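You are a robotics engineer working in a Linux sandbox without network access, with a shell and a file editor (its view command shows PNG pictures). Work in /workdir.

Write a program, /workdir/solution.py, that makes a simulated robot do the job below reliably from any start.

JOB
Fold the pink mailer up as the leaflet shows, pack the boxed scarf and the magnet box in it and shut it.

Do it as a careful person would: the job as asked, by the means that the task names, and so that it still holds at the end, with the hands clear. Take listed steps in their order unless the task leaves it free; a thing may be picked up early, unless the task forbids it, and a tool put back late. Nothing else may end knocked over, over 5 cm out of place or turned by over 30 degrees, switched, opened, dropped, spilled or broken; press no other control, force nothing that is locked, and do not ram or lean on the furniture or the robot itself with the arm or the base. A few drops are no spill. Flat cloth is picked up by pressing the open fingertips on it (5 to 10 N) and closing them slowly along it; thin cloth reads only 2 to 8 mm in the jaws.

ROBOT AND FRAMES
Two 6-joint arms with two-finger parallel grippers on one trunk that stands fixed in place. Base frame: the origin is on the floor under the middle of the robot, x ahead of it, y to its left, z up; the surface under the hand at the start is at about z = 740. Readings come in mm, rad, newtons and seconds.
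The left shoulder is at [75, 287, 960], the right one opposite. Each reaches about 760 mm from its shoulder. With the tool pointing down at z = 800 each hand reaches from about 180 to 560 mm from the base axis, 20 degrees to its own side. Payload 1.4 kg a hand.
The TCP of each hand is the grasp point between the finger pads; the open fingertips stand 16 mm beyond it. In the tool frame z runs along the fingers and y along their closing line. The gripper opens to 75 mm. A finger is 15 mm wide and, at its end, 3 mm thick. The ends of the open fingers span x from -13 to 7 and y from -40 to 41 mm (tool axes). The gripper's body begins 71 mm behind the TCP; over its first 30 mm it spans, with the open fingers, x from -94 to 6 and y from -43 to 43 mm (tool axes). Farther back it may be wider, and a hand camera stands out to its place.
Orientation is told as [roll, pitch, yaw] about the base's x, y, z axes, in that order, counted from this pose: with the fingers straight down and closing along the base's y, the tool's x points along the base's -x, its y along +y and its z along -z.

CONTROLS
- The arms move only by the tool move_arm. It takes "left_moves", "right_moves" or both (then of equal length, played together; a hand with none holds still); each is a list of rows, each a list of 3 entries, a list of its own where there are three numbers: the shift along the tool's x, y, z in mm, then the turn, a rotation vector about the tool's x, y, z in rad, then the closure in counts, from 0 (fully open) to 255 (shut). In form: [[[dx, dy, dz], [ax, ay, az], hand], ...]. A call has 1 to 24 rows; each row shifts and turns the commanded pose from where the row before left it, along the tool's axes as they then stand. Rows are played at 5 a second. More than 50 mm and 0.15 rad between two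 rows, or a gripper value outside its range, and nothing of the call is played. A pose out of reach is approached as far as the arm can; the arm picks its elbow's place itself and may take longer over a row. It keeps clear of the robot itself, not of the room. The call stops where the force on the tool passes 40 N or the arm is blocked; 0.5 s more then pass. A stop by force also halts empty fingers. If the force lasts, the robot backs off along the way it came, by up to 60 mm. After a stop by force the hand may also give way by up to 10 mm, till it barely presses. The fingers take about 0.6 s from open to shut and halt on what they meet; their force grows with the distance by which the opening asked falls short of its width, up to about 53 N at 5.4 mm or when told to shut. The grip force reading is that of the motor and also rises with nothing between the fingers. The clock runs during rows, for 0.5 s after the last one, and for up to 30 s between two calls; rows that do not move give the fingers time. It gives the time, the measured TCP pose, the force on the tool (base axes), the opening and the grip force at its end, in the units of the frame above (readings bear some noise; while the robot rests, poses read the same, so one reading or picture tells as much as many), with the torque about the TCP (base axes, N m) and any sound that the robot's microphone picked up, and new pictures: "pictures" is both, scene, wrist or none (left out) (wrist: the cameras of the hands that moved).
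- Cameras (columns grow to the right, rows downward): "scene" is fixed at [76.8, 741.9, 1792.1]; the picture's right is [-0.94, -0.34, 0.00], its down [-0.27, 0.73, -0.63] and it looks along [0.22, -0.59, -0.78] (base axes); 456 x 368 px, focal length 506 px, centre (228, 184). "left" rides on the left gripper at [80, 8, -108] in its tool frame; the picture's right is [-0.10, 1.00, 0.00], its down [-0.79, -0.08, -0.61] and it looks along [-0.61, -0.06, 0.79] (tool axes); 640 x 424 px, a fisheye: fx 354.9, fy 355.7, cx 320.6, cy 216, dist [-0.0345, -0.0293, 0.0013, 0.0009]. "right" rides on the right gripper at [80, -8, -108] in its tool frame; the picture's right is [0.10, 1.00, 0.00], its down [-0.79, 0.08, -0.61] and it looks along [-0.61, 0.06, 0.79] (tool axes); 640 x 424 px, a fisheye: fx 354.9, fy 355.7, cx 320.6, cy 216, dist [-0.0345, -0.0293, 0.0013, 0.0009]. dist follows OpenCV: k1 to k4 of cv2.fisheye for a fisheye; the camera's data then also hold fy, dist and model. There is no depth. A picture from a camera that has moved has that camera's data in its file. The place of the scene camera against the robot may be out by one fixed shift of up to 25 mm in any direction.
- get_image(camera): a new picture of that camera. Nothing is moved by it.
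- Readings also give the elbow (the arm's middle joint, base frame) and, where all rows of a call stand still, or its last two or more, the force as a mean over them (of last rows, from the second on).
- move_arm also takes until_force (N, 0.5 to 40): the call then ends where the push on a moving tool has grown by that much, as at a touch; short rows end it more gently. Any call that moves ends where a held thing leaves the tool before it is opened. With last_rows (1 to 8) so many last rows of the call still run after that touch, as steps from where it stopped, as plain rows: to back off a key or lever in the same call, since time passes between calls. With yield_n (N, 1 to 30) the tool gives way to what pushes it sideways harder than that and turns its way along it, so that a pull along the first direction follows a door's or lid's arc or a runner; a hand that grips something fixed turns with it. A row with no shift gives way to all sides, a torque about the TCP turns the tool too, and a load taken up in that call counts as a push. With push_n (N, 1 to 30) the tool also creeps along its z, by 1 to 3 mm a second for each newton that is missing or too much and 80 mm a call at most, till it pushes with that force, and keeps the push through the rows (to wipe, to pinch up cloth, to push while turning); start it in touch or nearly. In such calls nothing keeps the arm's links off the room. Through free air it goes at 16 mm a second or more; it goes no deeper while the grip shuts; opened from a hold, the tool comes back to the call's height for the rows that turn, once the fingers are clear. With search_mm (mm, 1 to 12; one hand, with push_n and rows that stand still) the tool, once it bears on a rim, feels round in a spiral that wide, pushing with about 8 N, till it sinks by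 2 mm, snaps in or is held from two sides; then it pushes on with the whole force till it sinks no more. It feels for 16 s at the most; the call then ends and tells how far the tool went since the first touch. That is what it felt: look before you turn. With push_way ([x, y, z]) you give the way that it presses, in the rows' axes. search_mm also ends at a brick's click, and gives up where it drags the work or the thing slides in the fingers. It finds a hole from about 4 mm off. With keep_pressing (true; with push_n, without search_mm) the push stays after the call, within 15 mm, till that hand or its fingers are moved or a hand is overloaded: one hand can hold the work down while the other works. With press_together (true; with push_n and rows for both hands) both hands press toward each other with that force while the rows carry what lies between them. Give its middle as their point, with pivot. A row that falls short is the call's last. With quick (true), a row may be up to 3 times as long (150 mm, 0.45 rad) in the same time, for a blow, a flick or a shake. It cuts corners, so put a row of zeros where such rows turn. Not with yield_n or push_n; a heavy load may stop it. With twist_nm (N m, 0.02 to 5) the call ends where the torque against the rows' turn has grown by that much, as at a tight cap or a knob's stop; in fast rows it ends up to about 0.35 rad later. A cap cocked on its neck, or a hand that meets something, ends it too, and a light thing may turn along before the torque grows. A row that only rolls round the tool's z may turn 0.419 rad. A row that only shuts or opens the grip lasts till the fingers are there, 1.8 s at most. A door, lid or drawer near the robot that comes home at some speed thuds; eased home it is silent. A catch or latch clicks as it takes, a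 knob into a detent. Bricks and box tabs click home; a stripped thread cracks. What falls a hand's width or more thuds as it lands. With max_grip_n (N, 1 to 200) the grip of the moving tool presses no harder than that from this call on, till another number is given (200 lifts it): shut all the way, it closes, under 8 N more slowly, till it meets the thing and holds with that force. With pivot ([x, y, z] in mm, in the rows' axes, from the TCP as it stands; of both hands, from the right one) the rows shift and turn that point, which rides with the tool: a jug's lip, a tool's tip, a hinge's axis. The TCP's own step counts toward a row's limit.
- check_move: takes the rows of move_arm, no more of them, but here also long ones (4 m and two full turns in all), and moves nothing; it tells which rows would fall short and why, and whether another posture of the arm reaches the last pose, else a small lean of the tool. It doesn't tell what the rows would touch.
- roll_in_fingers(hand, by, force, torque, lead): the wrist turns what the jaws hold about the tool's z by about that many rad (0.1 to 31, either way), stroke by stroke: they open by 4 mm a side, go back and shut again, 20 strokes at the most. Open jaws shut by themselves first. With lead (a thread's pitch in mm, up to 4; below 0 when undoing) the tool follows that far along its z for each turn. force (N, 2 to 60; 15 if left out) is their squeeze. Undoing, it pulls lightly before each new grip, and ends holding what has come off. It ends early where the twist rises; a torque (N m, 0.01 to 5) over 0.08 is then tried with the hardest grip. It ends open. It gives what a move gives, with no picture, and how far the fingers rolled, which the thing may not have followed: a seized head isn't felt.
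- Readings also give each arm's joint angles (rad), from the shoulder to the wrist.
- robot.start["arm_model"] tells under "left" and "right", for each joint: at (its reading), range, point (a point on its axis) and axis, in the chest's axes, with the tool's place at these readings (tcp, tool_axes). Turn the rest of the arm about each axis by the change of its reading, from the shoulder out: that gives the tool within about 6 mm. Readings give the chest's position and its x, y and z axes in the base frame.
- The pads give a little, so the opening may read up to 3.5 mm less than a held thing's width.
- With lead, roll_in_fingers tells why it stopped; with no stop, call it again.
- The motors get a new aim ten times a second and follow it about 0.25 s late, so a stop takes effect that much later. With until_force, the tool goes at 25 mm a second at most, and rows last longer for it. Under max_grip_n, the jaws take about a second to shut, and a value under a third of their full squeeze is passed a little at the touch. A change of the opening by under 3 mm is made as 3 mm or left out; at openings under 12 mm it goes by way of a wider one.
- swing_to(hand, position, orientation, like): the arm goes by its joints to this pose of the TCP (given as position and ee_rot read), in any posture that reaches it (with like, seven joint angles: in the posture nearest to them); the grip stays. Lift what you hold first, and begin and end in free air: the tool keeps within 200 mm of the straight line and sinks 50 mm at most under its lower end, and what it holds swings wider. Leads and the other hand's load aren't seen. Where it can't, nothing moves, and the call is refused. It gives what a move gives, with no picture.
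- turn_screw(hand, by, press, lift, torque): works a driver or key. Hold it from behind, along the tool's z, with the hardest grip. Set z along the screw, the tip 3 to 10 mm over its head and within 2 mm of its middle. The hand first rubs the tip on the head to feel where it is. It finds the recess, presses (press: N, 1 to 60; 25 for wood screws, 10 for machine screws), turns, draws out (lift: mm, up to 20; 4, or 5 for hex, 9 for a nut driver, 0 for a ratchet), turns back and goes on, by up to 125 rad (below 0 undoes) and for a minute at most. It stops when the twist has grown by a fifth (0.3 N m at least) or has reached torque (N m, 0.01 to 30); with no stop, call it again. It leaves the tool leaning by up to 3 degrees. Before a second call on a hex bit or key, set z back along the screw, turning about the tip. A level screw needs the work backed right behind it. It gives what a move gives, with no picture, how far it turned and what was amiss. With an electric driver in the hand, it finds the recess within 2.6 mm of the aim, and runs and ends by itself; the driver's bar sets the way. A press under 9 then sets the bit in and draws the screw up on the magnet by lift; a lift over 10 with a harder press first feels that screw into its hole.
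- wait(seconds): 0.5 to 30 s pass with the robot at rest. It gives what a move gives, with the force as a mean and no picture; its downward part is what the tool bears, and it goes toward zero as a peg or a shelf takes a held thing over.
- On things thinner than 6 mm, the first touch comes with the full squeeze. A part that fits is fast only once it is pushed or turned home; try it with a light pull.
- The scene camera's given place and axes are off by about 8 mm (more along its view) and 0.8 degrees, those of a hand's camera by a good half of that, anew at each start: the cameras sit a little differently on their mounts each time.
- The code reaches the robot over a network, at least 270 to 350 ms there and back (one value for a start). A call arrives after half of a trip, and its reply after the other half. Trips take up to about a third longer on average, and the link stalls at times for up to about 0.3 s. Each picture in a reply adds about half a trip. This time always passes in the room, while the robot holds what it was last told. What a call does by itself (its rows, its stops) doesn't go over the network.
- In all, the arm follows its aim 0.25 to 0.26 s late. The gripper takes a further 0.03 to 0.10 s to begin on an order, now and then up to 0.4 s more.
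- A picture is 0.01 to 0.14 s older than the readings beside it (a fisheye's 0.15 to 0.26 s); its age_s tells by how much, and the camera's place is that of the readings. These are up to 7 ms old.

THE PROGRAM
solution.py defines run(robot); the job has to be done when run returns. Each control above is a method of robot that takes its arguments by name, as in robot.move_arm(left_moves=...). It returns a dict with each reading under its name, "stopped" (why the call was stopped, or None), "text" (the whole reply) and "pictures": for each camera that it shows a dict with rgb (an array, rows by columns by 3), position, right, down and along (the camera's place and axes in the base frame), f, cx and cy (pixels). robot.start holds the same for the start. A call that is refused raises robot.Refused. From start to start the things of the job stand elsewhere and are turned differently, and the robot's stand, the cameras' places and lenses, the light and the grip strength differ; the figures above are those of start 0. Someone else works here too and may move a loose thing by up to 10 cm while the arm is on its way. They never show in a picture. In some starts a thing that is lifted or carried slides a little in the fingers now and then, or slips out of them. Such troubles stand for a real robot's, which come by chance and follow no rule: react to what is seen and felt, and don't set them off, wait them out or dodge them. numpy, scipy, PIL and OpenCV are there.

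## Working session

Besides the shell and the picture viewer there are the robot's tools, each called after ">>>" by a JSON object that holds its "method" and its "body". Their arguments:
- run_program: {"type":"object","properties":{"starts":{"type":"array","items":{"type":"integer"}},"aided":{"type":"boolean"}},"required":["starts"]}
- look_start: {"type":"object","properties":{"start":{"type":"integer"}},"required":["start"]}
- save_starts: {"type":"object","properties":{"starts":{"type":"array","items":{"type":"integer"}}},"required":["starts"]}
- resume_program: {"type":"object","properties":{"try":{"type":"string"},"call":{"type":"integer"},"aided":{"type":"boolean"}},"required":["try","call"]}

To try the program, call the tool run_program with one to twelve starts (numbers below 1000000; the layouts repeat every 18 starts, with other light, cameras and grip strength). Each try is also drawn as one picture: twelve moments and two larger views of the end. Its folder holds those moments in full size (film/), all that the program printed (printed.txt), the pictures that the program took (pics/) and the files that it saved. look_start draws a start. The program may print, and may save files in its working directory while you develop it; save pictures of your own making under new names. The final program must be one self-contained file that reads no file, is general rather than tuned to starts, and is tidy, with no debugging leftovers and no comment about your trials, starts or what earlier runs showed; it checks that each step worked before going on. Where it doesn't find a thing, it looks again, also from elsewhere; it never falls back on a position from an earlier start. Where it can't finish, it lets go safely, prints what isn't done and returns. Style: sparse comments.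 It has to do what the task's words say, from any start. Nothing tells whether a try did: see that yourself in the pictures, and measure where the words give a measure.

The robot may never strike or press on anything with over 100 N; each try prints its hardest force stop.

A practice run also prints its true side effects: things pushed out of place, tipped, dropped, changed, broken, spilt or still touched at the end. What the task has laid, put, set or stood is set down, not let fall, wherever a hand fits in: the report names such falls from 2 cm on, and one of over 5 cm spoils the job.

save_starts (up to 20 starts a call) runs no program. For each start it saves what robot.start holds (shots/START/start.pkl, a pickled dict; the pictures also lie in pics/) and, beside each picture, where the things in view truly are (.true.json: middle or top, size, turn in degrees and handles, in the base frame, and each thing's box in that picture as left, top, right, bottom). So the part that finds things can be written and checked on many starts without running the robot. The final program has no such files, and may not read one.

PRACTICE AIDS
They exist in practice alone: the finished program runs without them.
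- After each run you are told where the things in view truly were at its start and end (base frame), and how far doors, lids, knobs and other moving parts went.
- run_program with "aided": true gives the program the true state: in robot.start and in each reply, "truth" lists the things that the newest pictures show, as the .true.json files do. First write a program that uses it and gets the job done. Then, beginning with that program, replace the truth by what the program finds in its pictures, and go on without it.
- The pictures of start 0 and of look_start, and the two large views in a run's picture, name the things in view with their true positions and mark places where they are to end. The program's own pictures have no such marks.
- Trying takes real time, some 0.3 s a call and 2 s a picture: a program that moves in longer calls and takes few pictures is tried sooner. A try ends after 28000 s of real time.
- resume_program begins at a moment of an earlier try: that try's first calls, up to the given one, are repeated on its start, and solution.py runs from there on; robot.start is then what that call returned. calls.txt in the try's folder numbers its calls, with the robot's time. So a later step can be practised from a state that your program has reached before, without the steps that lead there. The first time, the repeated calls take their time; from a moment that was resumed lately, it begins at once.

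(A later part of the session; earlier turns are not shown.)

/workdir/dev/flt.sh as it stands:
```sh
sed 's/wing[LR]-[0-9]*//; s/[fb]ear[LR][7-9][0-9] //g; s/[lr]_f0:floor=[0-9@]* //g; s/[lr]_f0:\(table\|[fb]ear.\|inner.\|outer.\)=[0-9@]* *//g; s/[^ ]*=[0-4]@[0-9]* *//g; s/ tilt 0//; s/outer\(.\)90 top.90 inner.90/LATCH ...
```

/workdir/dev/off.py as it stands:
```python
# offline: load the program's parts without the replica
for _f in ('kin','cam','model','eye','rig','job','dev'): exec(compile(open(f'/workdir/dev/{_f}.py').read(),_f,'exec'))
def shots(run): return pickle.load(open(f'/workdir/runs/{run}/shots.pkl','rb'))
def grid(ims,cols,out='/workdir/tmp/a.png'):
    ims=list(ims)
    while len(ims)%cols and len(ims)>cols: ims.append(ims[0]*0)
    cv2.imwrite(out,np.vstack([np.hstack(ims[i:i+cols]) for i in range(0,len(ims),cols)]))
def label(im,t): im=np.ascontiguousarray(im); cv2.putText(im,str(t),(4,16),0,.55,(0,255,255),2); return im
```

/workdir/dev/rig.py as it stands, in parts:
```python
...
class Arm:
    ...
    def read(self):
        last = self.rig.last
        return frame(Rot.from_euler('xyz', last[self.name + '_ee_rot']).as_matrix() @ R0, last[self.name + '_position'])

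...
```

>>> {"method": "run_program", "body": {"starts": [0,1,2,7,9,10,13,16], "aided": true}}

```text
start 0: the program ran to its end; ended at 324 s after 172 calls; force stops 3, the hardest at 42 N; side effects: mailer is still touched; picture: runs/025_start0/film.png
truly, at the start (base frame, mm): pink mailer middle [331.0, -80.0, 741.0], turned -90.0 degrees; boxed scarf middle [385.0, 270.0, 749.0], turned -118.0 degrees; pink mailer inside top [335.0, -80.0, 743.0], turned -90.0 degrees; magnet box middle [381.0, -399.0, 748.0], turned -89.0 degrees; pink mailer right front ear middle [248.0, -189.0, 741.0], turned to -0.0 degrees (shut 90.0, open 0.0); pink mailer left front ear middle [248.0, 29.0, 741.0], turned to -0.0 degrees (shut 90.0, open 0.0); pink mailer right outer wall middle [331.0, -199.0, 741.0], turned to -0.0 degrees (shut 90.0, open 0.0); pink mailer right wall top middle [331.0, -233.0, 741.0], turned to 0.0 degrees (shut 90.0, open 0.0); pink mailer left wall top middle [331.0, 73.0, 741.0], turned to 0.0 degrees (shut 90.0, open 0.0); pink mailer left outer wall middle [331.0, 39.0, 741.0], turned to -0.0 degrees (shut 90.0, open 0.0); pink mailer left inner wall middle [331.0, 106.0, 741.0], turned to 0.0 degrees (shut 90.0, open 0.0); pink mailer front wall middle [247.0, -80.0, 741.0], turned to 0.0 degrees (shut 90.0, open 0.0); pink mailer right inner wall middle [331.0, -266.0, 741.0], turned to 0.0 degrees (shut 90.0, open 0.0); pink mailer right back ear middle [414.0, -189.0, 741.0], turned to 0.0 degrees (shut 90.0, open 0.0); pink mailer back wall middle [416.0, -80.0, 741.0], turned to -0.0 degrees (shut 90.0, open 0.0); pink mailer left back ear middle [414.0, 29.0, 741.0], turned to 0.0 degrees (shut 90.0, open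 0.0)
truly, at the end (base frame, mm): pink mailer middle [430.0, -76.0, 741.0], turned -102.0 degrees; boxed scarf middle [385.0, 270.0, 749.0], turned -118.0 degrees; pink mailer inside top [434.0, -77.0, 743.0], turned -102.0 degrees; magnet box middle [381.0, -399.0, 748.0], turned -89.0 degrees; pink mailer right outer wall middle [405.0, -192.0, 742.0], turned to 0.4 degrees (shut 90.0, open 0.0); pink mailer right front ear middle [340.0, -166.0, 768.0], turned to -22.4 degrees (shut 90.0, open 0.0); pink mailer front wall middle [371.0, -63.0, 771.0], turned to 77.8 degrees (shut 90.0, open 0.0); pink mailer right back ear middle [471.0, -195.0, 769.0], turned to -14.2 degrees (shut 90.0, open 0.0); pink mailer back wall middle [489.0, -89.0, 772.0], turned to 79.2 degrees (shut 90.0, open 0.0); pink mailer right wall top middle [398.0, -226.0, 742.0], turned to 0.9 degrees (shut 90.0, open 0.0); pink mailer left inner wall middle [470.0, 106.0, 742.0], turned to -0.0 degrees (shut 90.0, open 0.0); pink mailer left wall top middle [463.0, 73.0, 742.0], turned to 0.1 degrees (shut 90.0, open 0.0); pink mailer left front ear middle [412.0, 14.0, 775.0], turned to 92.3 degrees (shut 90.0, open 0.0); pink mailer left outer wall middle [456.0, 40.0, 742.0], turned to -0.0 degrees (shut 90.0, open 0.0); pink mailer right inner wall middle [391.0, -258.0, 743.0], turned to 0.0 degrees (shut 90.0, open 0.0); pink mailer left lid wing middle [530.0, 3.0, 852.0], turned to -13.0 degrees (shut 90.0, open 0.0)
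truly, parts that move: pink mailer right front ear turns from 90 (shut) to 0 (open) degrees: -0 at the start, -42.6 to 3.1 on the way, -22.4 at the end; pink mailer left front ear turns from 90 (shut) to 0 (open) degrees: -0 at the start, -36.1 to 160.3 on the way, 92.3 at the end; pink mailer right outer wall turns from 90 (shut) to 0 (open) degrees: -0 at the start, -0.1 to 3 on the way, 0.4 at the end; pink mailer right wall top turns from 90 (shut) to 0 (open) degrees: 0 at the start, 0 to 2.7 on the way, 0.9 at the end; pink mailer left wall top turns from 90 (shut) to 0 (open) degrees: 0 at the start, -0.6 to 0.1 on the way, 0.1 at the end; pink mailer left outer wall turns from 90 (shut) to 0 (open) degrees: -0 at the start, -3.1 to 4.3 on the way, -0 at the end; pink mailer left inner wall turns from 90 (shut) to 0 (open) degrees: 0 at the start, -0.2 to 0 on the way, -0 at the end; pink mailer front wall turns from 90 (shut) to 0 (open) degrees: 0 at the start, 0 to 150.4 on the way, 77.8 at the end
tion.py", line 605, in route
    for T in map(self.within_reach, poses):
             ~~~^^^^^^^^^^^^^^^^^^^^^^^^^^
  File "solution.py", line 601, in within_reach
    raise Trouble(f'the {self.name} arm does not reach {tip.round()}')
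<run_path>.Trouble: the left arm does not reach [ 88. 170.  79.]

start 1: the program ran to its end; ended at 869 s after 465 calls; force stops 2, the hardest at 48 N; side effects: none; picture: runs/025_start1/film.png
truly, at the start (base frame, mm): pink mailer middle [431.0, 20.0, 741.0], turned -90.0 degrees; boxed scarf middle [508.0, 365.0, 749.0], turned -76.0 degrees; pink mailer inside top [435.0, 20.0, 743.0], turned -90.0 degrees; magnet box middle [501.0, -305.0, 748.0], turned -91.0 degrees; pink mailer right front ear middle [348.0, -89.0, 741.0], turned to -0.0 degrees (shut 90.0, open 0.0); pink mailer front wall middle [347.0, 20.0, 741.0], turned to 0.0 degrees (shut 90.0, open 0.0); pink mailer right outer wall middle [431.0, -99.0, 741.0], turned to -0.0 degrees (shut 90.0, open 0.0); pink mailer right wall top middle [431.0, -133.0, 741.0], turned to 0.0 degrees (shut 90.0, open 0.0); pink mailer right inner wall middle [431.0, -166.0, 741.0], turned to 0.0 degrees (shut 90.0, open 0.0); pink mailer left front ear middle [348.0, 129.0, 741.0], turned to -0.0 degrees (shut 90.0, open 0.0); pink mailer right back ear middle [514.0, -88.0, 741.0], turned to 0.0 degrees (shut 90.0, open 0.0); pink mailer back wall middle [516.0, 20.0, 741.0], turned to -0.0 degrees (shut 90.0, open 0.0); pink mailer left outer wall middle [431.0, 139.0, 741.0], turned to -0.0 degrees (shut 90.0, open 0.0); pink mailer left wall top middle [431.0, 173.0, 741.0], turned to 0.0 degrees (shut 90.0, open 0.0); pink mailer left inner wall middle [431.0, 206.0, 741.0], turned to 0.0 degrees (shut 90.0, open 0.0); pink mailer left back ear middle [514.0, 129.0, 741.0], turned to 0.0 degrees (shut 90.0, open 0.0)
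truly, at the end (base frame, mm): pink mailer middle [456.0, -351.0, 741.0], turned -77.0 degrees; boxed scarf middle [459.0, -350.0, 752.0], turned -76.0 degrees; pink mailer inside top [460.0, -350.0, 743.0], turned -77.0 degrees; magnet box middle [536.0, -463.0, 748.0], turned -77.0 degrees; pink mailer right lid wing middle [552.0, -430.0, 851.0], turned to -16.5 degrees (shut 90.0, open 0.0); pink mailer right wall top middle [475.0, -434.0, 803.0], turned to 80.6 degrees (shut 90.0, open 0.0); pink mailer right outer wall middle [476.0, -437.0, 772.0], turned to 89.6 degrees (shut 90.0, open 0.0); pink mailer right inner wall middle [474.0, -431.0, 774.0], turned to 98.6 degrees (shut 90.0, open 0.0); pink mailer lid middle [524.0, -335.0, 853.0], turned to -15.8 degrees (shut 90.0, open 0.0); pink mailer tuck flap middle [546.0, -330.0, 929.0], turned to -0.6 degrees (shut 90.0, open 0.0); pink mailer back wall middle [509.0, -339.0, 772.0], turned to 89.1 degrees (shut 90.0, open 0.0); pink mailer front wall middle [403.0, -364.0, 772.0], turned to 89.2 degrees (shut 90.0, open 0.0); pink mailer left wall top middle [436.0, -268.0, 803.0], turned to 80.8 degrees (shut 90.0, open 0.0); pink mailer left inner wall middle [437.0, -272.0, 774.0], turned to 98.5 degrees (shut 90.0, open 0.0); pink mailer left lid wing middle [501.0, -239.0, 853.0], turned to 1.0 degrees (shut 90.0, open 0.0); pink mailer left back ear middle [466.0, -261.0, 771.0], turned to 89.5 degrees (shut 90.0, open 0.0)
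truly, parts that move: pink mailer right front ear turns from 90 (shut) to 0 (open) degrees: -0 at the start, -33.7 to 142.6 on the way, 89.5 at the end; pink mailer front wall turns from 90 (shut) to 0 (open) degrees: 0 at the start, 0 to 150.5 on the way, 89.2 at the end; pink mailer right outer wall turns from 90 (shut) to 0 (open) degrees: -0 at the start, -0 to 90.3 on the way, 89.6 at the end; pink mailer right wall top turns from 90 (shut) to 0 (open) degrees: 0 at the start, -0.1 to 98.3 on the way, 80.6 at the end; pink mailer right inner wall turns from 90 (shut) to 0 (open) degrees: 0 at the start, -0.9 to 110.2 on the way, 98.6 at the end; pink mailer left front ear turns from 90 (shut) to 0 (open) degrees: -0 at the start, -43 to 157.3 on the way, 89.5 at the end; pink mailer right back ear turns from 90 (shut) to 0 (open) degrees: 0 at the start, -28.4 to 147.5 on the way, 89.5 at the end; pink mailer back wall turns from 90 (shut) to 0 (open) degrees: -0 at the start, -0 to 149.1 on the way, 89.1 at the end
ion.py", line 605, in route
    for T in map(self.within_reach, poses):
             ~~~^^^^^^^^^^^^^^^^^^^^^^^^^^
  File "solution.py", line 601, in within_reach
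    raise Trouble(f'the {self.name} arm does not reach {tip.round()}')
<run_path>.Trouble: the right arm does not reach [-95. 300. 220.]

start 2: the program ran to its end; ended at 357 s after 186 calls; force stops 2, the hardest at 40 N; side effects: mailer is still touched; picture: runs/025_start2/film.png
truly, at the start (base frame, mm): pink mailer middle [381.0, -30.0, 741.0], turned -90.0 degrees; boxed scarf middle [441.0, 331.0, 749.0], turned -101.0 degrees; pink mailer inside top [385.0, -30.0, 743.0], turned -90.0 degrees; magnet box middle [411.0, -353.0, 748.0], turned -110.0 degrees; pink mailer right front ear middle [298.0, -139.0, 741.0], turned to -0.0 degrees (shut 90.0, open 0.0); pink mailer left front ear middle [298.0, 79.0, 741.0], turned to -0.0 degrees (shut 90.0, open 0.0); pink mailer left wall top middle [381.0, 123.0, 741.0], turned to 0.0 degrees (shut 90.0, open 0.0); pink mailer left inner wall middle [381.0, 156.0, 741.0], turned to 0.0 degrees (shut 90.0, open 0.0); pink mailer left outer wall middle [381.0, 89.0, 741.0], turned to -0.0 degrees (shut 90.0, open 0.0); pink mailer right outer wall middle [381.0, -149.0, 741.0], turned to -0.0 degrees (shut 90.0, open 0.0); pink mailer right wall top middle [381.0, -183.0, 741.0], turned to 0.0 degrees (shut 90.0, open 0.0); pink mailer right inner wall middle [381.0, -216.0, 741.0], turned to 0.0 degrees (shut 90.0, open 0.0); pink mailer front wall middle [297.0, -30.0, 741.0], turned to 0.0 degrees (shut 90.0, open 0.0); pink mailer left back ear middle [464.0, 79.0, 741.0], turned to 0.0 degrees (shut 90.0, open 0.0); pink mailer right back ear middle [464.0, -139.0, 741.0], turned to 0.0 degrees (shut 90.0, open 0.0); pink mailer back wall middle [466.0, -30.0, 741.0], turned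 to -0.0 degrees (shut 90.0, open 0.0)
truly, at the end (base frame, mm): pink mailer middle [452.0, -30.0, 741.0], turned -81.0 degrees; boxed scarf middle [441.0, 331.0, 749.0], turned -101.0 degrees; pink mailer inside top [456.0, -30.0, 743.0], turned -81.0 degrees; magnet box middle [411.0, -353.0, 748.0], turned -110.0 degrees; pink mailer left front ear middle [409.0, 52.0, 770.0], turned to 82.0 degrees (shut 90.0, open 0.0); pink mailer front wall middle [399.0, -38.0, 772.0], turned to 90.2 degrees (shut 90.0, open 0.0); pink mailer left outer wall middle [434.0, 87.0, 741.0], turned to 0.0 degrees (shut 90.0, open 0.0); pink mailer left back ear middle [481.0, 66.0, 777.0], turned to 76.6 degrees (shut 90.0, open 0.0); pink mailer back wall middle [517.0, -20.0, 770.0], turned to 67.7 degrees (shut 90.0, open 0.0); pink mailer left wall top middle [429.0, 121.0, 742.0], turned to 0.0 degrees (shut 90.0, open 0.0); pink mailer right inner wall middle [481.0, -214.0, 742.0], turned to 0.1 degrees (shut 90.0, open 0.0); pink mailer left inner wall middle [423.0, 154.0, 742.0], turned to -0.0 degrees (shut 90.0, open 0.0); pink mailer right wall top middle [476.0, -181.0, 742.0], turned to 0.6 degrees (shut 90.0, open 0.0); pink mailer right front ear middle [436.0, -124.0, 771.0], turned to 76.4 degrees (shut 90.0, open 0.0); pink mailer right back ear middle [508.0, -104.0, 777.0], turned to 98.7 degrees (shut 90.0, open 0.0); pink mailer right lid wing middle [564.0, -113.0, 847.0], turned to 0.0 degrees (shut 90.0, open 0.0)
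truly, parts that move: pink mailer right front ear turns from 90 (shut) to 0 (open) degrees: -0 at the start, -43.4 to 136.5 on the way, 76.4 at the end; pink mailer left front ear turns from 90 (shut) to 0 (open) degrees: -0 at the start, -34.3 to 144.2 on the way, 82 at the end; pink mailer left wall top turns from 90 (shut) to 0 (open) degrees: 0 at the start, 0 to 0 on the way, 0 at the end; pink mailer left inner wall turns from 90 (shut) to 0 (open) degrees: 0 at the start, 0 to 0 on the way, -0 at the end; pink mailer left outer wall turns from 90 (shut) to 0 (open) degrees: -0 at the start, -0 to 1.6 on the way, 0 at the end; pink mailer right outer wall turns from 90 (shut) to 0 (open) degrees: -0 at the start, -0 to 3 on the way, 0 at the end; pink mailer right wall top turns from 90 (shut) to 0 (open) degrees: 0 at the start, 0 to 2.1 on the way, 0.6 at the end; pink mailer right inner wall turns from 90 (shut) to 0 (open) degrees: 0 at the start, 0 to 0.1 on the way, 0.1 at the end
ion.py", line 605, in route
    for T in map(self.within_reach, poses):
             ~~~^^^^^^^^^^^^^^^^^^^^^^^^^^
  File "solution.py", line 601, in within_reach
    raise Trouble(f'the {self.name} arm does not reach {tip.round()}')
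<run_path>.Trouble: the right arm does not reach [123. 168. 137.]

start 7: the program ran to its end; ended at 553 s after 290 calls; force stops 0; side effects: mailer right side is still touched; mailer right inner is still touched; mailer left side is still touched; mailer left inner is still touched; picture: runs/025_start7/film.png
truly, at the start (base frame, mm): pink mailer middle [381.0, -130.0, 741.0], turned -90.0 degrees; boxed scarf middle [431.0, 229.0, 749.0], turned -64.0 degrees; pink mailer inside top [385.0, -130.0, 743.0], turned -90.0 degrees; magnet box middle [430.0, -450.0, 748.0], turned -90.0 degrees; pink mailer left front ear middle [298.0, -21.0, 741.0], turned to -0.0 degrees (shut 90.0, open 0.0); pink mailer right inner wall middle [381.0, -316.0, 741.0], turned to 0.0 degrees (shut 90.0, open 0.0); pink mailer right wall top middle [381.0, -283.0, 741.0], turned to 0.0 degrees (shut 90.0, open 0.0); pink mailer right outer wall middle [381.0, -249.0, 741.0], turned to -0.0 degrees (shut 90.0, open 0.0); pink mailer right front ear middle [298.0, -239.0, 741.0], turned to -0.0 degrees (shut 90.0, open 0.0); pink mailer left wall top middle [381.0, 23.0, 741.0], turned to 0.0 degrees (shut 90.0, open 0.0); pink mailer left inner wall middle [381.0, 56.0, 741.0], turned to 0.0 degrees (shut 90.0, open 0.0); pink mailer left outer wall middle [381.0, -11.0, 741.0], turned to -0.0 degrees (shut 90.0, open 0.0); pink mailer right back ear middle [464.0, -239.0, 741.0], turned to 0.0 degrees (shut 90.0, open 0.0); pink mailer front wall middle [297.0, -130.0, 741.0], turned to 0.0 degrees (shut 90.0, open 0.0); pink mailer left back ear middle [464.0, -21.0, 741.0], turned to 0.0 degrees (shut 90.0, open 0.0); pink mailer back wall middle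 [466.0, -130.0, 741.0], turned to -0.0 degrees (shut 90.0, open 0.0)
truly, at the end (base frame, mm): pink mailer middle [442.0, -140.0, 741.0], turned -92.0 degrees; boxed scarf middle [431.0, 229.0, 749.0], turned -64.0 degrees; magnet box middle [430.0, -450.0, 748.0], turned -90.0 degrees; pink mailer left outer wall middle [446.0, -51.0, 772.0], turned to 90.2 degrees (shut 90.0, open 0.0); pink mailer left inner wall middle [446.0, -58.0, 774.0], turned to 104.6 degrees (shut 90.0, open 0.0); pink mailer right front ear middle [408.0, -223.0, 771.0], turned to 89.8 degrees (shut 90.0, open 0.0); pink mailer right outer wall middle [439.0, -228.0, 772.0], turned to 90.3 degrees (shut 90.0, open 0.0); pink mailer right inner wall middle [439.0, -221.0, 773.0], turned to 99.3 degrees (shut 90.0, open 0.0); pink mailer left front ear middle [415.0, -53.0, 771.0], turned to 89.7 degrees (shut 90.0, open 0.0); pink mailer left wall top middle [446.0, -55.0, 803.0], turned to 75.7 degrees (shut 90.0, open 0.0); pink mailer right wall top middle [439.0, -224.0, 803.0], turned to 81.1 degrees (shut 90.0, open 0.0); pink mailer front wall middle [388.0, -137.0, 772.0], turned to 89.1 degrees (shut 90.0, open 0.0); pink mailer back wall middle [498.0, -142.0, 772.0], turned to 87.7 degrees (shut 90.0, open 0.0); pink mailer left lid wing middle [510.0, -44.0, 855.0], turned to -15.6 degrees (shut 90.0, open 0.0); pink mailer right lid wing middle [496.0, -241.0, 855.0], turned to 1.2 degrees (shut 90.0, open 0.0); pink mailer lid middle [500.0, -142.0, 855.0], turned to 0.8 degrees (shut 90.0, open 0.0)
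truly, parts that move: pink mailer left front ear turns from 90 (shut) to 0 (open) degrees: -0 at the start, -34.1 to 157.2 on the way, 89.7 at the end; pink mailer right inner wall turns from 90 (shut) to 0 (open) degrees: 0 at the start, -0.9 to 102.9 on the way, 99.3 at the end; pink mailer right wall top turns from 90 (shut) to 0 (open) degrees: 0 at the start, 0 to 98.2 on the way, 81.1 at the end; pink mailer right outer wall turns from 90 (shut) to 0 (open) degrees: -0 at the start, -0 to 90.4 on the way, 90.3 at the end; pink mailer right front ear turns from 90 (shut) to 0 (open) degrees: -0 at the start, -42.5 to 157.1 on the way, 89.8 at the end; pink mailer left wall top turns from 90 (shut) to 0 (open) degrees: 0 at the start, -0.1 to 98.3 on the way, 75.7 at the end; pink mailer left inner wall turns from 90 (shut) to 0 (open) degrees: 0 at the start, -0.8 to 107 on the way, 104.6 at the end; pink mailer left outer wall turns from 90 (shut) to 0 (open) degrees: -0 at the start, -0 to 90.2 on the way, 90.2 at the end
 File "solution.py", line 1430, in s_side2
    def s_side2(j): w = j.worker(); j.unhold(w); j.roll_side(w)
                                                 ~~~~~~~~~~~^^^
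  File "solution.py", line 1044, in roll_side
    raise Trouble('a side did not latch')
<run_path>.Trouble: a side did not latch

start 9: the program ran to its end; ended at 435 s after 222 calls; force stops 0; side effects: mailer is still touched; mailer left side is still touched; mailer left inner is still touched; mailer right front ear is still touched; picture: runs/025_start9/film.png
truly, at the start (base frame, mm): pink mailer middle [381.0, 70.0, 741.0], turned -90.0 degrees; boxed scarf middle [460.0, 415.0, 749.0], turned -60.0 degrees; pink mailer inside top [385.0, 70.0, 743.0], turned -90.0 degrees; magnet box middle [408.0, -241.0, 748.0], turned -82.0 degrees; pink mailer left front ear middle [298.0, 179.0, 741.0], turned to -0.0 degrees (shut 90.0, open 0.0); pink mailer right front ear middle [298.0, -39.0, 741.0], turned to -0.0 degrees (shut 90.0, open 0.0); pink mailer left outer wall middle [381.0, 189.0, 741.0], turned to -0.0 degrees (shut 90.0, open 0.0); pink mailer left wall top middle [381.0, 223.0, 741.0], turned to 0.0 degrees (shut 90.0, open 0.0); pink mailer front wall middle [297.0, 70.0, 741.0], turned to 0.0 degrees (shut 90.0, open 0.0); pink mailer right outer wall middle [381.0, -49.0, 741.0], turned to -0.0 degrees (shut 90.0, open 0.0); pink mailer right wall top middle [381.0, -83.0, 741.0], turned to 0.0 degrees (shut 90.0, open 0.0); pink mailer left inner wall middle [381.0, 256.0, 741.0], turned to 0.0 degrees (shut 90.0, open 0.0); pink mailer right inner wall middle [381.0, -116.0, 741.0], turned to 0.0 degrees (shut 90.0, open 0.0); pink mailer left back ear middle [464.0, 179.0, 741.0], turned to 0.0 degrees (shut 90.0, open 0.0); pink mailer right back ear middle [464.0, -39.0, 741.0], turned to 0.0 degrees (shut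 90.0, open 0.0); pink mailer back wall middle [466.0, 70.0, 741.0], turned to -0.0 degrees (shut 90.0, open 0.0)
truly, at the end (base frame, mm): pink mailer middle [434.0, 85.0, 741.0], turned -93.0 degrees; boxed scarf middle [460.0, 415.0, 749.0], turned -60.0 degrees; magnet box middle [408.0, -241.0, 748.0], turned -82.0 degrees; pink mailer left outer wall middle [438.0, 173.0, 772.0], turned to 89.9 degrees (shut 90.0, open 0.0); pink mailer left inner wall middle [438.0, 167.0, 774.0], turned to 106.1 degrees (shut 90.0, open 0.0); pink mailer left front ear middle [405.0, 171.0, 773.0], turned to 89.5 degrees (shut 90.0, open 0.0); pink mailer right front ear middle [397.0, 1.0, 773.0], turned to 88.9 degrees (shut 90.0, open 0.0); pink mailer left wall top middle [438.0, 170.0, 803.0], turned to 74.1 degrees (shut 90.0, open 0.0); pink mailer left back ear middle [472.0, 168.0, 773.0], turned to 89.5 degrees (shut 90.0, open 0.0); pink mailer right back ear middle [465.0, -4.0, 773.0], turned to 83.0 degrees (shut 90.0, open 0.0); pink mailer right outer wall middle [429.0, -34.0, 742.0], turned to 0.7 degrees (shut 90.0, open 0.0); pink mailer front wall middle [377.0, 87.0, 771.0], turned to 83.6 degrees (shut 90.0, open 0.0); pink mailer back wall middle [492.0, 82.0, 772.0], turned to 83.1 degrees (shut 90.0, open 0.0); pink mailer right wall top middle [428.0, -68.0, 742.0], turned to 0.1 degrees (shut 90.0, open 0.0); pink mailer left lid wing middle [505.0, 181.0, 855.0], turned to 1.3 degrees (shut 90.0, open 0.0); pink mailer right inner wall middle [426.0, -101.0, 743.0], turned to -0.0 degrees (shut 90.0, open 0.0)
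truly, parts that move: pink mailer left front ear turns from 90 (shut) to 0 (open) degrees: -0 at the start, -43.9 to 140 on the way, 89.5 at the end; pink mailer right front ear turns from 90 (shut) to 0 (open) degrees: -0 at the start, -33.4 to 163.2 on the way, 88.9 at the end; pink mailer left outer wall turns from 90 (shut) to 0 (open) degrees: -0 at the start, -0 to 89.9 on the way, 89.9 at the end; pink mailer left wall top turns from 90 (shut) to 0 (open) degrees: 0 at the start, 0 to 83.6 on the way, 74.1 at the end; pink mailer front wall turns from 90 (shut) to 0 (open) degrees: 0 at the start, 0 to 150.9 on the way, 83.6 at the end; pink mailer right outer wall turns from 90 (shut) to 0 (open) degrees: -0 at the start, -0.1 to 1.8 on the way, 0.7 at the end; pink mailer right wall top turns from 90 (shut) to 0 (open) degrees: 0 at the start, 0 to 0.2 on the way, 0.1 at the end; pink mailer left inner wall turns from 90 (shut) to 0 (open) degrees: 0 at the start, -0.9 to 110.6 on the way, 106.1 at the end
.mark(f.__name__)
    ~^^^
  File "solution.py", line 1429, in s_side1
    def s_side1(j): j.roll_side(j.worker().other)
                    ~~~~~~~~~~~^^^^^^^^^^^^^^^^^^
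  File "solution.py", line 1044, in roll_side
    raise Trouble('a side did not latch')
<run_path>.Trouble: a side did not latch

start 10: the program ran to its end; ended at 547 s after 298 calls; force stops 0; side effects: mailer right side is still touched; mailer right inner is still touched; mailer left side is still touched; mailer left inner is still touched; picture: runs/025_start10/film.png
truly, at the start (base frame, mm): pink mailer middle [431.0, -130.0, 741.0], turned -90.0 degrees; boxed scarf middle [496.0, 217.0, 749.0], turned -116.0 degrees; pink mailer inside top [435.0, -130.0, 743.0], turned -90.0 degrees; magnet box middle [499.0, -458.0, 748.0], turned -87.0 degrees; pink mailer right inner wall middle [431.0, -316.0, 741.0], turned to 0.0 degrees (shut 90.0, open 0.0); pink mailer right front ear middle [348.0, -239.0, 741.0], turned to -0.0 degrees (shut 90.0, open 0.0); pink mailer right wall top middle [431.0, -283.0, 741.0], turned to 0.0 degrees (shut 90.0, open 0.0); pink mailer right outer wall middle [431.0, -249.0, 741.0], turned to -0.0 degrees (shut 90.0, open 0.0)
truly, at the end (base frame, mm): pink mailer middle [448.0, -137.0, 741.0], turned -91.0 degrees; boxed scarf middle [496.0, 217.0, 749.0], turned -116.0 degrees; magnet box middle [499.0, -458.0, 748.0], turned -87.0 degrees; pink mailer right front ear middle [415.0, -221.0, 771.0], turned to 89.9 degrees (shut 90.0, open 0.0); pink mailer left outer wall middle [450.0, -49.0, 772.0], turned to 90.4 degrees (shut 90.0, open 0.0); pink mailer left inner wall middle [450.0, -55.0, 774.0], turned to 107.2 degrees (shut 90.0, open 0.0); pink mailer left front ear middle [420.0, -51.0, 771.0], turned to 89.9 degrees (shut 90.0, open 0.0); pink mailer right outer wall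 middle [446.0, -225.0, 772.0], turned to 90.4 degrees (shut 90.0, open 0.0); pink mailer right inner wall middle [446.0, -218.0, 773.0], turned to 99.1 degrees (shut 90.0, open 0.0); pink mailer left wall top middle [450.0, -52.0, 803.0], turned to 72.9 degrees (shut 90.0, open 0.0); pink mailer right wall top middle [446.0, -221.0, 803.0], turned to 81.3 degrees (shut 90.0, open 0.0); pink mailer front wall middle [394.0, -135.0, 772.0], turned to 89.8 degrees (shut 90.0, open 0.0); pink mailer back wall middle [503.0, -138.0, 772.0], turned to 88.6 degrees (shut 90.0, open 0.0); pink mailer right lid wing middle [500.0, -237.0, 855.0], turned to 1.3 degrees (shut 90.0, open 0.0); pink mailer left lid wing middle [513.0, -40.0, 855.0], turned to -17.0 degrees (shut 90.0, open 0.0); pink mailer lid middle [503.0, -138.0, 855.0], turned to 1.2 degrees (shut 90.0, open 0.0)
truly, parts that move: pink mailer right inner wall turns from 90 (shut) to 0 (open) degrees: 0 at the start, -0.9 to 110.7 on the way, 99.1 at the end; pink mailer right front ear turns from 90 (shut) to 0 (open) degrees: -0 at the start, -41.1 to 161.8 on the way, 89.9 at the end; pink mailer right wall top turns from 90 (shut) to 0 (open) degrees: 0 at the start, 0 to 98.6 on the way, 81.3 at the end; pink mailer right outer wall turns from 90 (shut) to 0 (open) degrees: -0 at the start, -0 to 90.4 on the way, 90.4 at the end; pink mailer left outer wall turns from 90 (shut) to 0 (open) degrees: -0 at the start, -0.1 to 90.4 on the way, 90.4 at the end; pink mailer left wall top turns from 90 (shut) to 0 (open) degrees: 0 at the start, -0.1 to 98.1 on the way, 72.9 at the end; pink mailer left front ear turns from 90 (shut) to 0 (open) degrees: -0 at the start, -33.5 to 145.9 on the way, 89.9 at the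 end; pink mailer left inner wall turns from 90 (shut) to 0 (open) degrees: 0 at the start, -1 to 109.9 on the way, 107.2 at the end
 File "solution.py", line 1430, in s_side2
    def s_side2(j): w = j.worker(); j.unhold(w); j.roll_side(w)
                                                 ~~~~~~~~~~~^^^
  File "solution.py", line 1044, in roll_side
    raise Trouble('a side did not latch')
<run_path>.Trouble: a side did not latch

start 13: the program ran to its end; ended at 468 s after 243 calls; force stops 1, the hardest at 40 N; side effects: mailer is still touched; mailer left side is still touched; mailer left inner is still touched; mailer right front ear is still touched; picture: runs/025_start13/film.png
truly, at the start (base frame, mm): pink mailer middle [481.0, 20.0, 741.0], turned -90.0 degrees; boxed scarf middle [505.0, 341.0, 749.0], turned -107.0 degrees; pink mailer inside top [485.0, 20.0, 743.0], turned -90.0 degrees; magnet box middle [543.0, -303.0, 748.0], turned -86.0 degrees; pink mailer left inner wall middle [481.0, 206.0, 741.0], turned to 0.0 degrees (shut 90.0, open 0.0); pink mailer left front ear middle [398.0, 129.0, 741.0], turned to -0.0 degrees (shut 90.0, open 0.0); pink mailer right inner wall middle [481.0, -166.0, 741.0], turned to 0.0 degrees (shut 90.0, open 0.0)
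truly, at the end (base frame, mm): pink mailer middle [447.0, 34.0, 741.0], turned -97.0 degrees; boxed scarf middle [505.0, 341.0, 749.0], turned -107.0 degrees; pink mailer inside top [451.0, 33.0, 743.0], turned -97.0 degrees; magnet box middle [543.0, -303.0, 748.0], turned -86.0 degrees; pink mailer left outer wall middle [458.0, 121.0, 772.0], turned to 90.3 degrees (shut 90.0, open 0.0); pink mailer left inner wall middle [457.0, 115.0, 775.0], turned to 109.6 degrees (shut 90.0, open 0.0); pink mailer left front ear middle [424.0, 122.0, 773.0], turned to 89.8 degrees (shut 90.0, open 0.0); pink mailer right front ear middle [403.0, -50.0, 773.0], turned to 81.7 degrees (shut 90.0, open 0.0); pink mailer left wall top middle [457.0, 118.0, 804.0], turned to 70.5 degrees (shut 90.0, open 0.0); pink mailer left back ear middle [488.0, 115.0, 771.0], turned to 89.8 degrees (shut 90.0, open 0.0); pink mailer right back ear middle [468.0, -56.0, 771.0], turned to 84.7 degrees (shut 90.0, open 0.0); pink mailer right outer wall middle [433.0, -84.0, 742.0], turned to 0.9 degrees (shut 90.0, open 0.0); pink mailer front wall middle [390.0, 41.0, 771.0], turned to 83.5 degrees (shut 90.0, open 0.0); pink mailer back wall middle [502.0, 28.0, 772.0], turned to 88.7 degrees (shut 90.0, open 0.0); pink mailer right wall top middle [429.0, -118.0, 742.0], turned to 0.0 degrees (shut 90.0, open 0.0); pink mailer left lid wing middle [513.0, 126.0, 855.0], turned to 1.3 degrees (shut 90.0, open 0.0)
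truly, parts that move: pink mailer left inner wall turns from 90 (shut) to 0 (open) degrees: 0 at the start, -1.1 to 111.2 on the way, 109.6 at the end; pink mailer left front ear turns from 90 (shut) to 0 (open) degrees: -0 at the start, -44.6 to 138 on the way, 89.8 at the end; pink mailer right inner wall turns from 90 (shut) to 0 (open) degrees: 0 at the start, 0 to 0 on the way, 0 at the end; pink mailer left outer wall turns from 90 (shut) to 0 (open) degrees: -0 at the start, -0 to 90.3 on the way, 90.3 at the end; pink mailer left wall top turns from 90 (shut) to 0 (open) degrees: 0 at the start, -0.1 to 87 on the way, 70.5 at the end; pink mailer right outer wall turns from 90 (shut) to 0 (open) degrees: -0 at the start, -0.1 to 0.9 on the way, 0.9 at the end; pink mailer right wall top turns from 90 (shut) to 0 (open) degrees: 0 at the start, -0.1 to 0.1 on the way, 0 at the end; pink mailer right front ear turns from 90 (shut) to 0 (open) degrees: -0 at the start, -34.2 to 149.1 on the way, 81.7 at the end
.mark(f.__name__)
    ~^^^
  File "solution.py", line 1429, in s_side1
    def s_side1(j): j.roll_side(j.worker().other)
                    ~~~~~~~~~~~^^^^^^^^^^^^^^^^^^
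  File "solution.py", line 1044, in roll_side
    raise Trouble('a side did not latch')
<run_path>.Trouble: a side did not latch

start 16: the program ran to its end; ended at 585 s after 318 calls; force stops 0; side effects: mailer is still touched; mailer right side is still touched; mailer right inner is still touched; mailer left side is still touched; mailer left inner is still touched; mailer front is still touched; picture: runs/025_start16/film.png
truly, at the start (base frame, mm): pink mailer middle [481.0, -80.0, 741.0], turned -90.0 degrees; boxed scarf middle [524.0, 275.0, 749.0], turned -91.0 degrees; pink mailer inside top [485.0, -80.0, 743.0], turned -90.0 degrees; magnet box middle [534.0, -398.0, 748.0], turned -88.0 degrees; pink mailer right front ear middle [398.0, -189.0, 741.0], turned to -0.0 degrees (shut 90.0, open 0.0); pink mailer front wall middle [397.0, -80.0, 741.0], turned to 0.0 degrees (shut 90.0, open 0.0); pink mailer right outer wall middle [481.0, -199.0, 741.0], turned to -0.0 degrees (shut 90.0, open 0.0); pink mailer right wall top middle [481.0, -233.0, 741.0], turned to 0.0 degrees (shut 90.0, open 0.0); pink mailer left front ear middle [398.0, 29.0, 741.0], turned to -0.0 degrees (shut 90.0, open 0.0); pink mailer right inner wall middle [481.0, -266.0, 741.0], turned to 0.0 degrees (shut 90.0, open 0.0); pink mailer left outer wall middle [481.0, 39.0, 741.0], turned to -0.0 degrees (shut 90.0, open 0.0); pink mailer right back ear middle [564.0, -188.0, 741.0], turned to 0.0 degrees (shut 90.0, open 0.0); pink mailer back wall middle [566.0, -80.0, 741.0], turned to -0.0 degrees (shut 90.0, open 0.0); pink mailer left wall top middle [481.0, 73.0, 741.0], turned to 0.0 degrees (shut 90.0, open 0.0); pink mailer left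 inner wall middle [481.0, 106.0, 741.0], turned to 0.0 degrees (shut 90.0, open 0.0); pink mailer left back ear middle [564.0, 29.0, 741.0], turned to 0.0 degrees (shut 90.0, open 0.0)
truly, at the end (base frame, mm): pink mailer middle [421.0, -88.0, 741.0], turned -85.0 degrees; boxed scarf middle [524.0, 275.0, 749.0], turned -91.0 degrees; magnet box middle [534.0, -398.0, 748.0], turned -88.0 degrees; pink mailer left front ear middle [382.0, -6.0, 772.0], turned to 89.5 degrees (shut 90.0, open 0.0); pink mailer right outer wall middle [428.0, -176.0, 772.0], turned to 90.4 degrees (shut 90.0, open 0.0); pink mailer right front ear middle [396.0, -175.0, 772.0], turned to 89.9 degrees (shut 90.0, open 0.0); pink mailer right inner wall middle [427.0, -169.0, 773.0], turned to 99.0 degrees (shut 90.0, open 0.0); pink mailer left outer wall middle [413.0, 0.0, 772.0], turned to 89.8 degrees (shut 90.0, open 0.0); pink mailer left inner wall middle [414.0, -6.0, 774.0], turned to 105.1 degrees (shut 90.0, open 0.0); pink mailer left wall top middle [414.0, -3.0, 803.0], turned to 75.1 degrees (shut 90.0, open 0.0); pink mailer right wall top middle [428.0, -172.0, 803.0], turned to 81.4 degrees (shut 90.0, open 0.0); pink mailer front wall middle [365.0, -92.0, 772.0], turned to 86.4 degrees (shut 90.0, open 0.0); pink mailer back wall middle [476.0, -83.0, 772.0], turned to 87.7 degrees (shut 90.0, open 0.0); pink mailer right lid wing middle [486.0, -182.0, 855.0], turned to 1.2 degrees (shut 90.0, open 0.0); pink mailer left lid wing middle [477.0, 15.0, 855.0], turned to -19.4 degrees (shut 90.0, open 0.0); pink mailer lid middle [478.0, -83.0, 855.0], turned to 0.8 degrees (shut 90.0, open 0.0)
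truly, parts that move: pink mailer right front ear turns from 90 (shut) to 0 (open) degrees: -0 at the start, -43.9 to 147.3 on the way, 89.9 at the end; pink mailer front wall turns from 90 (shut) to 0 (open) degrees: 0 at the start, -0.6 to 150.9 on the way, 86.4 at the end; pink mailer right outer wall turns from 90 (shut) to 0 (open) degrees: -0 at the start, -0.2 to 90.4 on the way, 90.4 at the end; pink mailer right wall top turns from 90 (shut) to 0 (open) degrees: 0 at the start, -0.4 to 98.2 on the way, 81.4 at the end; pink mailer left front ear turns from 90 (shut) to 0 (open) degrees: -0 at the start, -33.2 to 160.8 on the way, 89.5 at the end; pink mailer right inner wall turns from 90 (shut) to 0 (open) degrees: 0 at the start, -1.6 to 110.5 on the way, 99 at the end; pink mailer left outer wall turns from 90 (shut) to 0 (open) degrees: -0 at the start, -0.1 to 89.8 on the way, 89.8 at the end; pink mailer right back ear turns from 90 (shut) to 0 (open) degrees: 0 at the start, -20.9 to 148 on the way, 89.9 at the end
 File "solution.py", line 1430, in s_side2
    def s_side2(j): w = j.worker(); j.unhold(w); j.roll_side(w)
                                                 ~~~~~~~~~~~^^^
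  File "solution.py", line 1044, in roll_side
    raise Trouble('a side did not latch')
<run_path>.Trouble: a side did not latch
```

```bash
cd /workdir && for s in 1 7 9 10 13 16; do echo "## $s"; grep -E "roll tip|pinched|pressed|heard" runs/025_start$s/out.txt | sed 's/wing[LR]-*[0-9]* //g; s/[fb]ear[LR][7-9][0-9] //g; s/ tilt 0//; s/\.0\b//g; s/front[0-9]* back[0-9]* //; s/outer/o/g; s/top/t/g; s/inner/i/g' | cut -c1-125; done
```

```text
## 1
 264 l roll tip [-17.2 101.3  72.1] o 64.4 F [-3.3, 3.6, 1.8] oL90 tL27 iL5 M [431, 14] -5
 266 l roll tip [-7.3 74.4 14.7] o 28.3 F [-6.1, 3.8, 8.2] oL90 tL99 iL60 M [431, 14] -5
 268 l pinched tip [-7.5 83.1 18.1] o 9.2 F [1.1, -0.4, -4.9] oL90 tL69 iL111 M [431, 15] -4 tilt 1
   ! 269 heard: click, click
 270 l pressed 12 tip [-7.6 83.7  9.1] o 9.1 F [-3.9, 1.9, 15.9] oL90 tL80 iL100 M [431, 15] -4
 291 r roll tip [-11.8 103.3  75.7] o 64.3 F [-5.7, -3.3, 2.4] front89 oR85 tR33 iR6 back89 oL90 tL80 iL100 M [438, 18] -3
 293 r roll tip [-2.4 72.2 14.4] o 29.9 F [-2.2, -0.2, 3.5] front89 oR89 tR98 iR62 back89 oL90 tL80 iL100 M [439, 18] -3
 295 r pinched tip [-3.1 83.3 18.6] o 8.8 F [5.1, 4.6, -5.9] front89 oR90 tR70 iR110 back89 oL90 tL80 iL100 M [438, 14] -3 ti
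 297 r pressed 12 tip [-3.3 84.5 13. ] o 8.8 F [-6.2, -1.2, 15.3] front89 oR90 tR73 iR108 back89 oL90 tL80 iL100 M [438, 14] 
   ! 298 heard: click, click
 299 r pressed 22 tip [-2.8 84.8 11.4] o 8.9 F [-9.3, -2.2, 20.5] front89 oR90 tR80 iR100 back89 oL90 tL80 iL100 M [439, 14] 
## 7
 253 r roll tip [-15.5 100.5  74.4] o 64.4 F [3.5, -3, -0.6] iR7 tR35 oR85 M [433, -134] -1
 255 r roll tip [-9.3 74.2 13.3] o 29.8 F [-4.6, -1, 3.2] iR60 tR98 oR89 M [433, -134] -1
 257 r pinched tip [-10.1  83.8  17.8] o 8.9 F [0.6, -0.1, -9.8] iR103 tR77 oR90 M [432, -135] -2 tilt 1
   ! 258 heard: click, click
 259 r pressed 12 tip [-9.1 84.6 11.9] o 8.9 F [0.6, -0.6, -3] iR100 tR80 oR90 M [432, -135] -2
 280 l roll tip [ -9.2 100.2  78.3] o 64 F [-5.5, 4.4, 3.4] iR99 tR81 oR90 tL50 iL9 oL74 M [441, -141] -3
 282 l roll tip [-0.6 69.3 16.3] o 30.6 F [-5.3, 4.3, 2.3] iR99 tR81 oR90 tL98 iL62 oL89 M [441, -141] -3
 284 l pinched tip [ 0.8 79.1 18.4] o 8.7 F [3.8, -5.4, -3] iR99 tR81 oR90 tL73 iL107 oL90 M [442, -140] -2
 286 l pressed 12 tip [-0.6 79.8 13.7] o 8.7 F [-3.5, 1.2, 18.6] iR99 tR81 oR90 tL74 iL106 oL90 M [442, -140] -2
 288 l pressed 22 tip [-0.3 80.2 12.2] o 8.7 F [-6.4, 2.3, 22.9] iR99 tR81 oR90 tL75 iL106 oL90 M [442, -140] -2
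 290 l pressed 27 tip [ 0.  80.3 11.4] o 8.7 F [-8.7, 2.3, 28.6] iR99 tR81 oR90 tL76 iL105 oL90 M [442, -140] -2
## 9
 212 l roll tip [-13.9 103.6  73.7] o 64.3 F [1.8, 1.5, 1.2] oL87 tL24 front84 iL5 back82 M [431, 77] -3
 214 l roll tip [-7.9 70.8 15.4] o 30.3 F [-5.2, 0.5, 2.3] oL89 tL84 front84 iL83 back83 M [431, 77] -4
 216 l pinched tip [-6.6 79.6 19.5] o 9.2 F [4.7, -6, -2.7] oL90 tL69 front84 iL111 back83 M [434, 84] -2 tilt 1
 218 l pressed 12 tip [-5.4 80.2 10.6] o 9.2 F [-5.3, -0.9, 13.1] oL90 tL73 front84 iL107 back83 M [434, 85] -2
 220 l pressed 22 tip [-3.4 80.6  5.8] o 9.2 F [-8.8, -0.4, 18.2] oL90 tL74 front84 iL106 back83 M [434, 85] -2
 222 l pressed 27 tip [-3.6 80.2  4.8] o 9.2 F [-10, 1.2, 24.5] oL90 tL74 front84 iL106 back83 M [434, 85] -3
## 10
 259 r roll tip [-15.3  99.1  75.1] o 64.2 F [5, -2, -1.2] iR7 tR33 oR88 M [439, -136] 0
 261 r roll tip [-7.6 77.2 14.1] o 28.6 F [0.4, -1.5, 3.8] iR61 tR99 oR90 M [439, -136] 0
 263 r pinched tip [-7.3 85.5 18.7] o 8.9 F [0.9, -1.4, -7.9] iR111 tR69 oR90 oL2 M [439, -136] -1 tilt 1
 265 r pressed 12 tip [-7.7 86.1 13.7] o 9 F [-0.4, -2.5, 1.2] iR104 tR76 oR90 M [439, -136] -1
   ! 266 heard: click, click
 267 r pressed 22 tip [-7.8 86.1 11.5] o 9 F [-10.8, -3.1, 20.2] iR99 tR81 oR90 M [439, -136] -1
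 288 l roll tip [-10.8  99.5  77.8] o 63.7 F [-3.3, 4, 3.2] iR99 tR81 oR90 oL84 tL36 iL7 M [447, -138] -2
 290 l roll tip [-3.6 71.  16.6] o 30.4 F [-0.1, 1.1, 1.7] iR99 tR81 oR90 oL89 tL98 iL61 M [447, -138] -2
 292 l pinched tip [-2.1 81.1 18.9] o 8.6 F [-0.2, 1.2, -2.9] iR99 tR81 oR90 oL90 tL70 iL110 M [447, -137] -2
 294 l pressed 12 tip [-3.3 81.8 14.3] o 8.6 F [-3.5, 2.5, 15.8] iR99 tR81 oR90 oL90 tL70 iL110 M [448, -137] -1
 296 l pressed 22 tip [-2.8 83.  12.4] o 8.6 F [-5.8, 2.8, 24.8] iR99 tR81 oR90 oL90 tL71 iL109 M [448, -137] -1
 298 l pressed 27 tip [-2.7 83.  11.2] o 8.8 F [-10.4, 5.9, 28.5] iR99 tR81 oR90 oL90 tL73 iL107 M [448, -137] -1
## 13
 232 l roll tip [-12.8  99.8  74.7] o 63.6 F [0.3, 1.5, 3.3] iL5 oL88 tL30 M [443, 27] -7
 234 l roll tip [-5.1 65.5 11.5] o 30 F [-3.7, -1, 2.1] iL78 oL89 tL87 M [444, 28] -7
 237 l pinched tip [-1.6 78.1 15.7] o 8.4 F [2.7, -3.4, -3.5] iL111 oL90 tL69 M [447, 34] -7 tilt 1
 239 l pressed 12 tip [-2.1 78.8 10.6] o 8.4 F [-7.6, 1.2, 14.1] iL110 oL90 tL70 M [447, 34] -7
 241 l pressed 22 tip [-1.8 78.8 10.2] o 8.6 F [-5.2, -0.5, 16.7] iL110 oL90 tL70 M [447, 34] -7
 243 l pressed 27 tip [-2.3 78.9  8.3] o 8.6 F [-8.9, 1.5, 28] iL110 oL90 tL70 M [447, 34] -7
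## 16
 281 r roll tip [-14.1 100.7  74.4] o 64.3 F [2.2, -1.1, 2.5] front86 oR84 tR37 iR7 back86 M [412, -78] 5
 283 r roll tip [-9.1 68.9 13.9] o 30 F [-0.8, 1.1, 4.8] front86 oR90 tR98 iR61 back86 M [412, -79] 5
 285 r pinched tip [-8.6 79.4 17.7] o 9 F [4, 3.6, -10] front86 oR90 tR70 iR110 back86 M [412, -81] 4 tilt 1
   ! 286 heard: click, click
 287 r pressed 12 tip [-7.3 80.1  8.2] o 9 F [-5.9, 0.2, 8.1] front88 oR90 tR81 iR99 back88 M [413, -81] 4
 308 l roll tip [-13.   98.6  78.3] o 64.5 F [-3.9, 4.2, 2.5] front88 oR90 tR81 iR99 oL83 back88 tL34 iL7 M [420, -89] 4
 310 l roll tip [-6.6 67.7 16.9] o 28.6 F [-2.9, 3.8, 4.2] front88 oR90 tR81 iR99 oL90 back88 tL99 iL60 M [420, -89] 4
 312 l pinched tip [-7.  77.4 19.2] o 8.8 F [1.8, -1, -4.5] front88 oR90 tR81 iR99 oL90 back88 tL73 iL107 M [420, -88] 5
 314 l pressed 12 tip [-6.5 79.2 15.7] o 8.8 F [-1.8, -0.1, 14.4] front87 oR90 tR81 iR99 oL90 back88 tL74 iL106 M [420, -88] 
 316 l pressed 22 tip [-6.3 79.8 14.8] o 8.8 F [-7.4, 4.5, 24] front87 oR90 tR81 iR99 oL90 back88 tL74 iL106 M [420, -88] 5
 318 l pressed 27 tip [-6.4 80.1 13.4] o 8.8 F [-7.9, 2.9, 27.5] front86 oR90 tR81 iR99 oL90 back88 tL75 iL105 M [421, -88] 5
```

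```bash
cd /workdir && ls runs/025_start10/ && sed -n '262,267p;291,294p' runs/025_start10/calls.txt | cut -c1-300; python - <<'E'
exec(open('/workdir/dev/off.py').read())
ims=[]
for run,ns in (('025_start10',(263,267,292,298)),('025_start13',(237,243)),('025_start9',(216,222))):
    for z in shots(run):
        if z['n'] in ns: ims.append(label(cv2.resize(z['pic']['rgb'][130:424,150:490,::-1],None,fx=1.1,fy=1.1),f"{run[9:]} {z['n']} {z.get('note')}"))
grid(ims,4)
E
```

```text
calls.txt
film
film.png
out.txt
pics
printed.txt
shots.pkl
solution.py
states.pkl
262 488.2 s move_arm
263 488.5 s get_image
264 490.7 s move_arm
265 490.9 s get_image
266 493.1 s move_arm
267 493.4 s get_image
291 539.2 s move_arm
292 539.5 s get_image
293 541.6 s move_arm
294 542.0 s get_image
```

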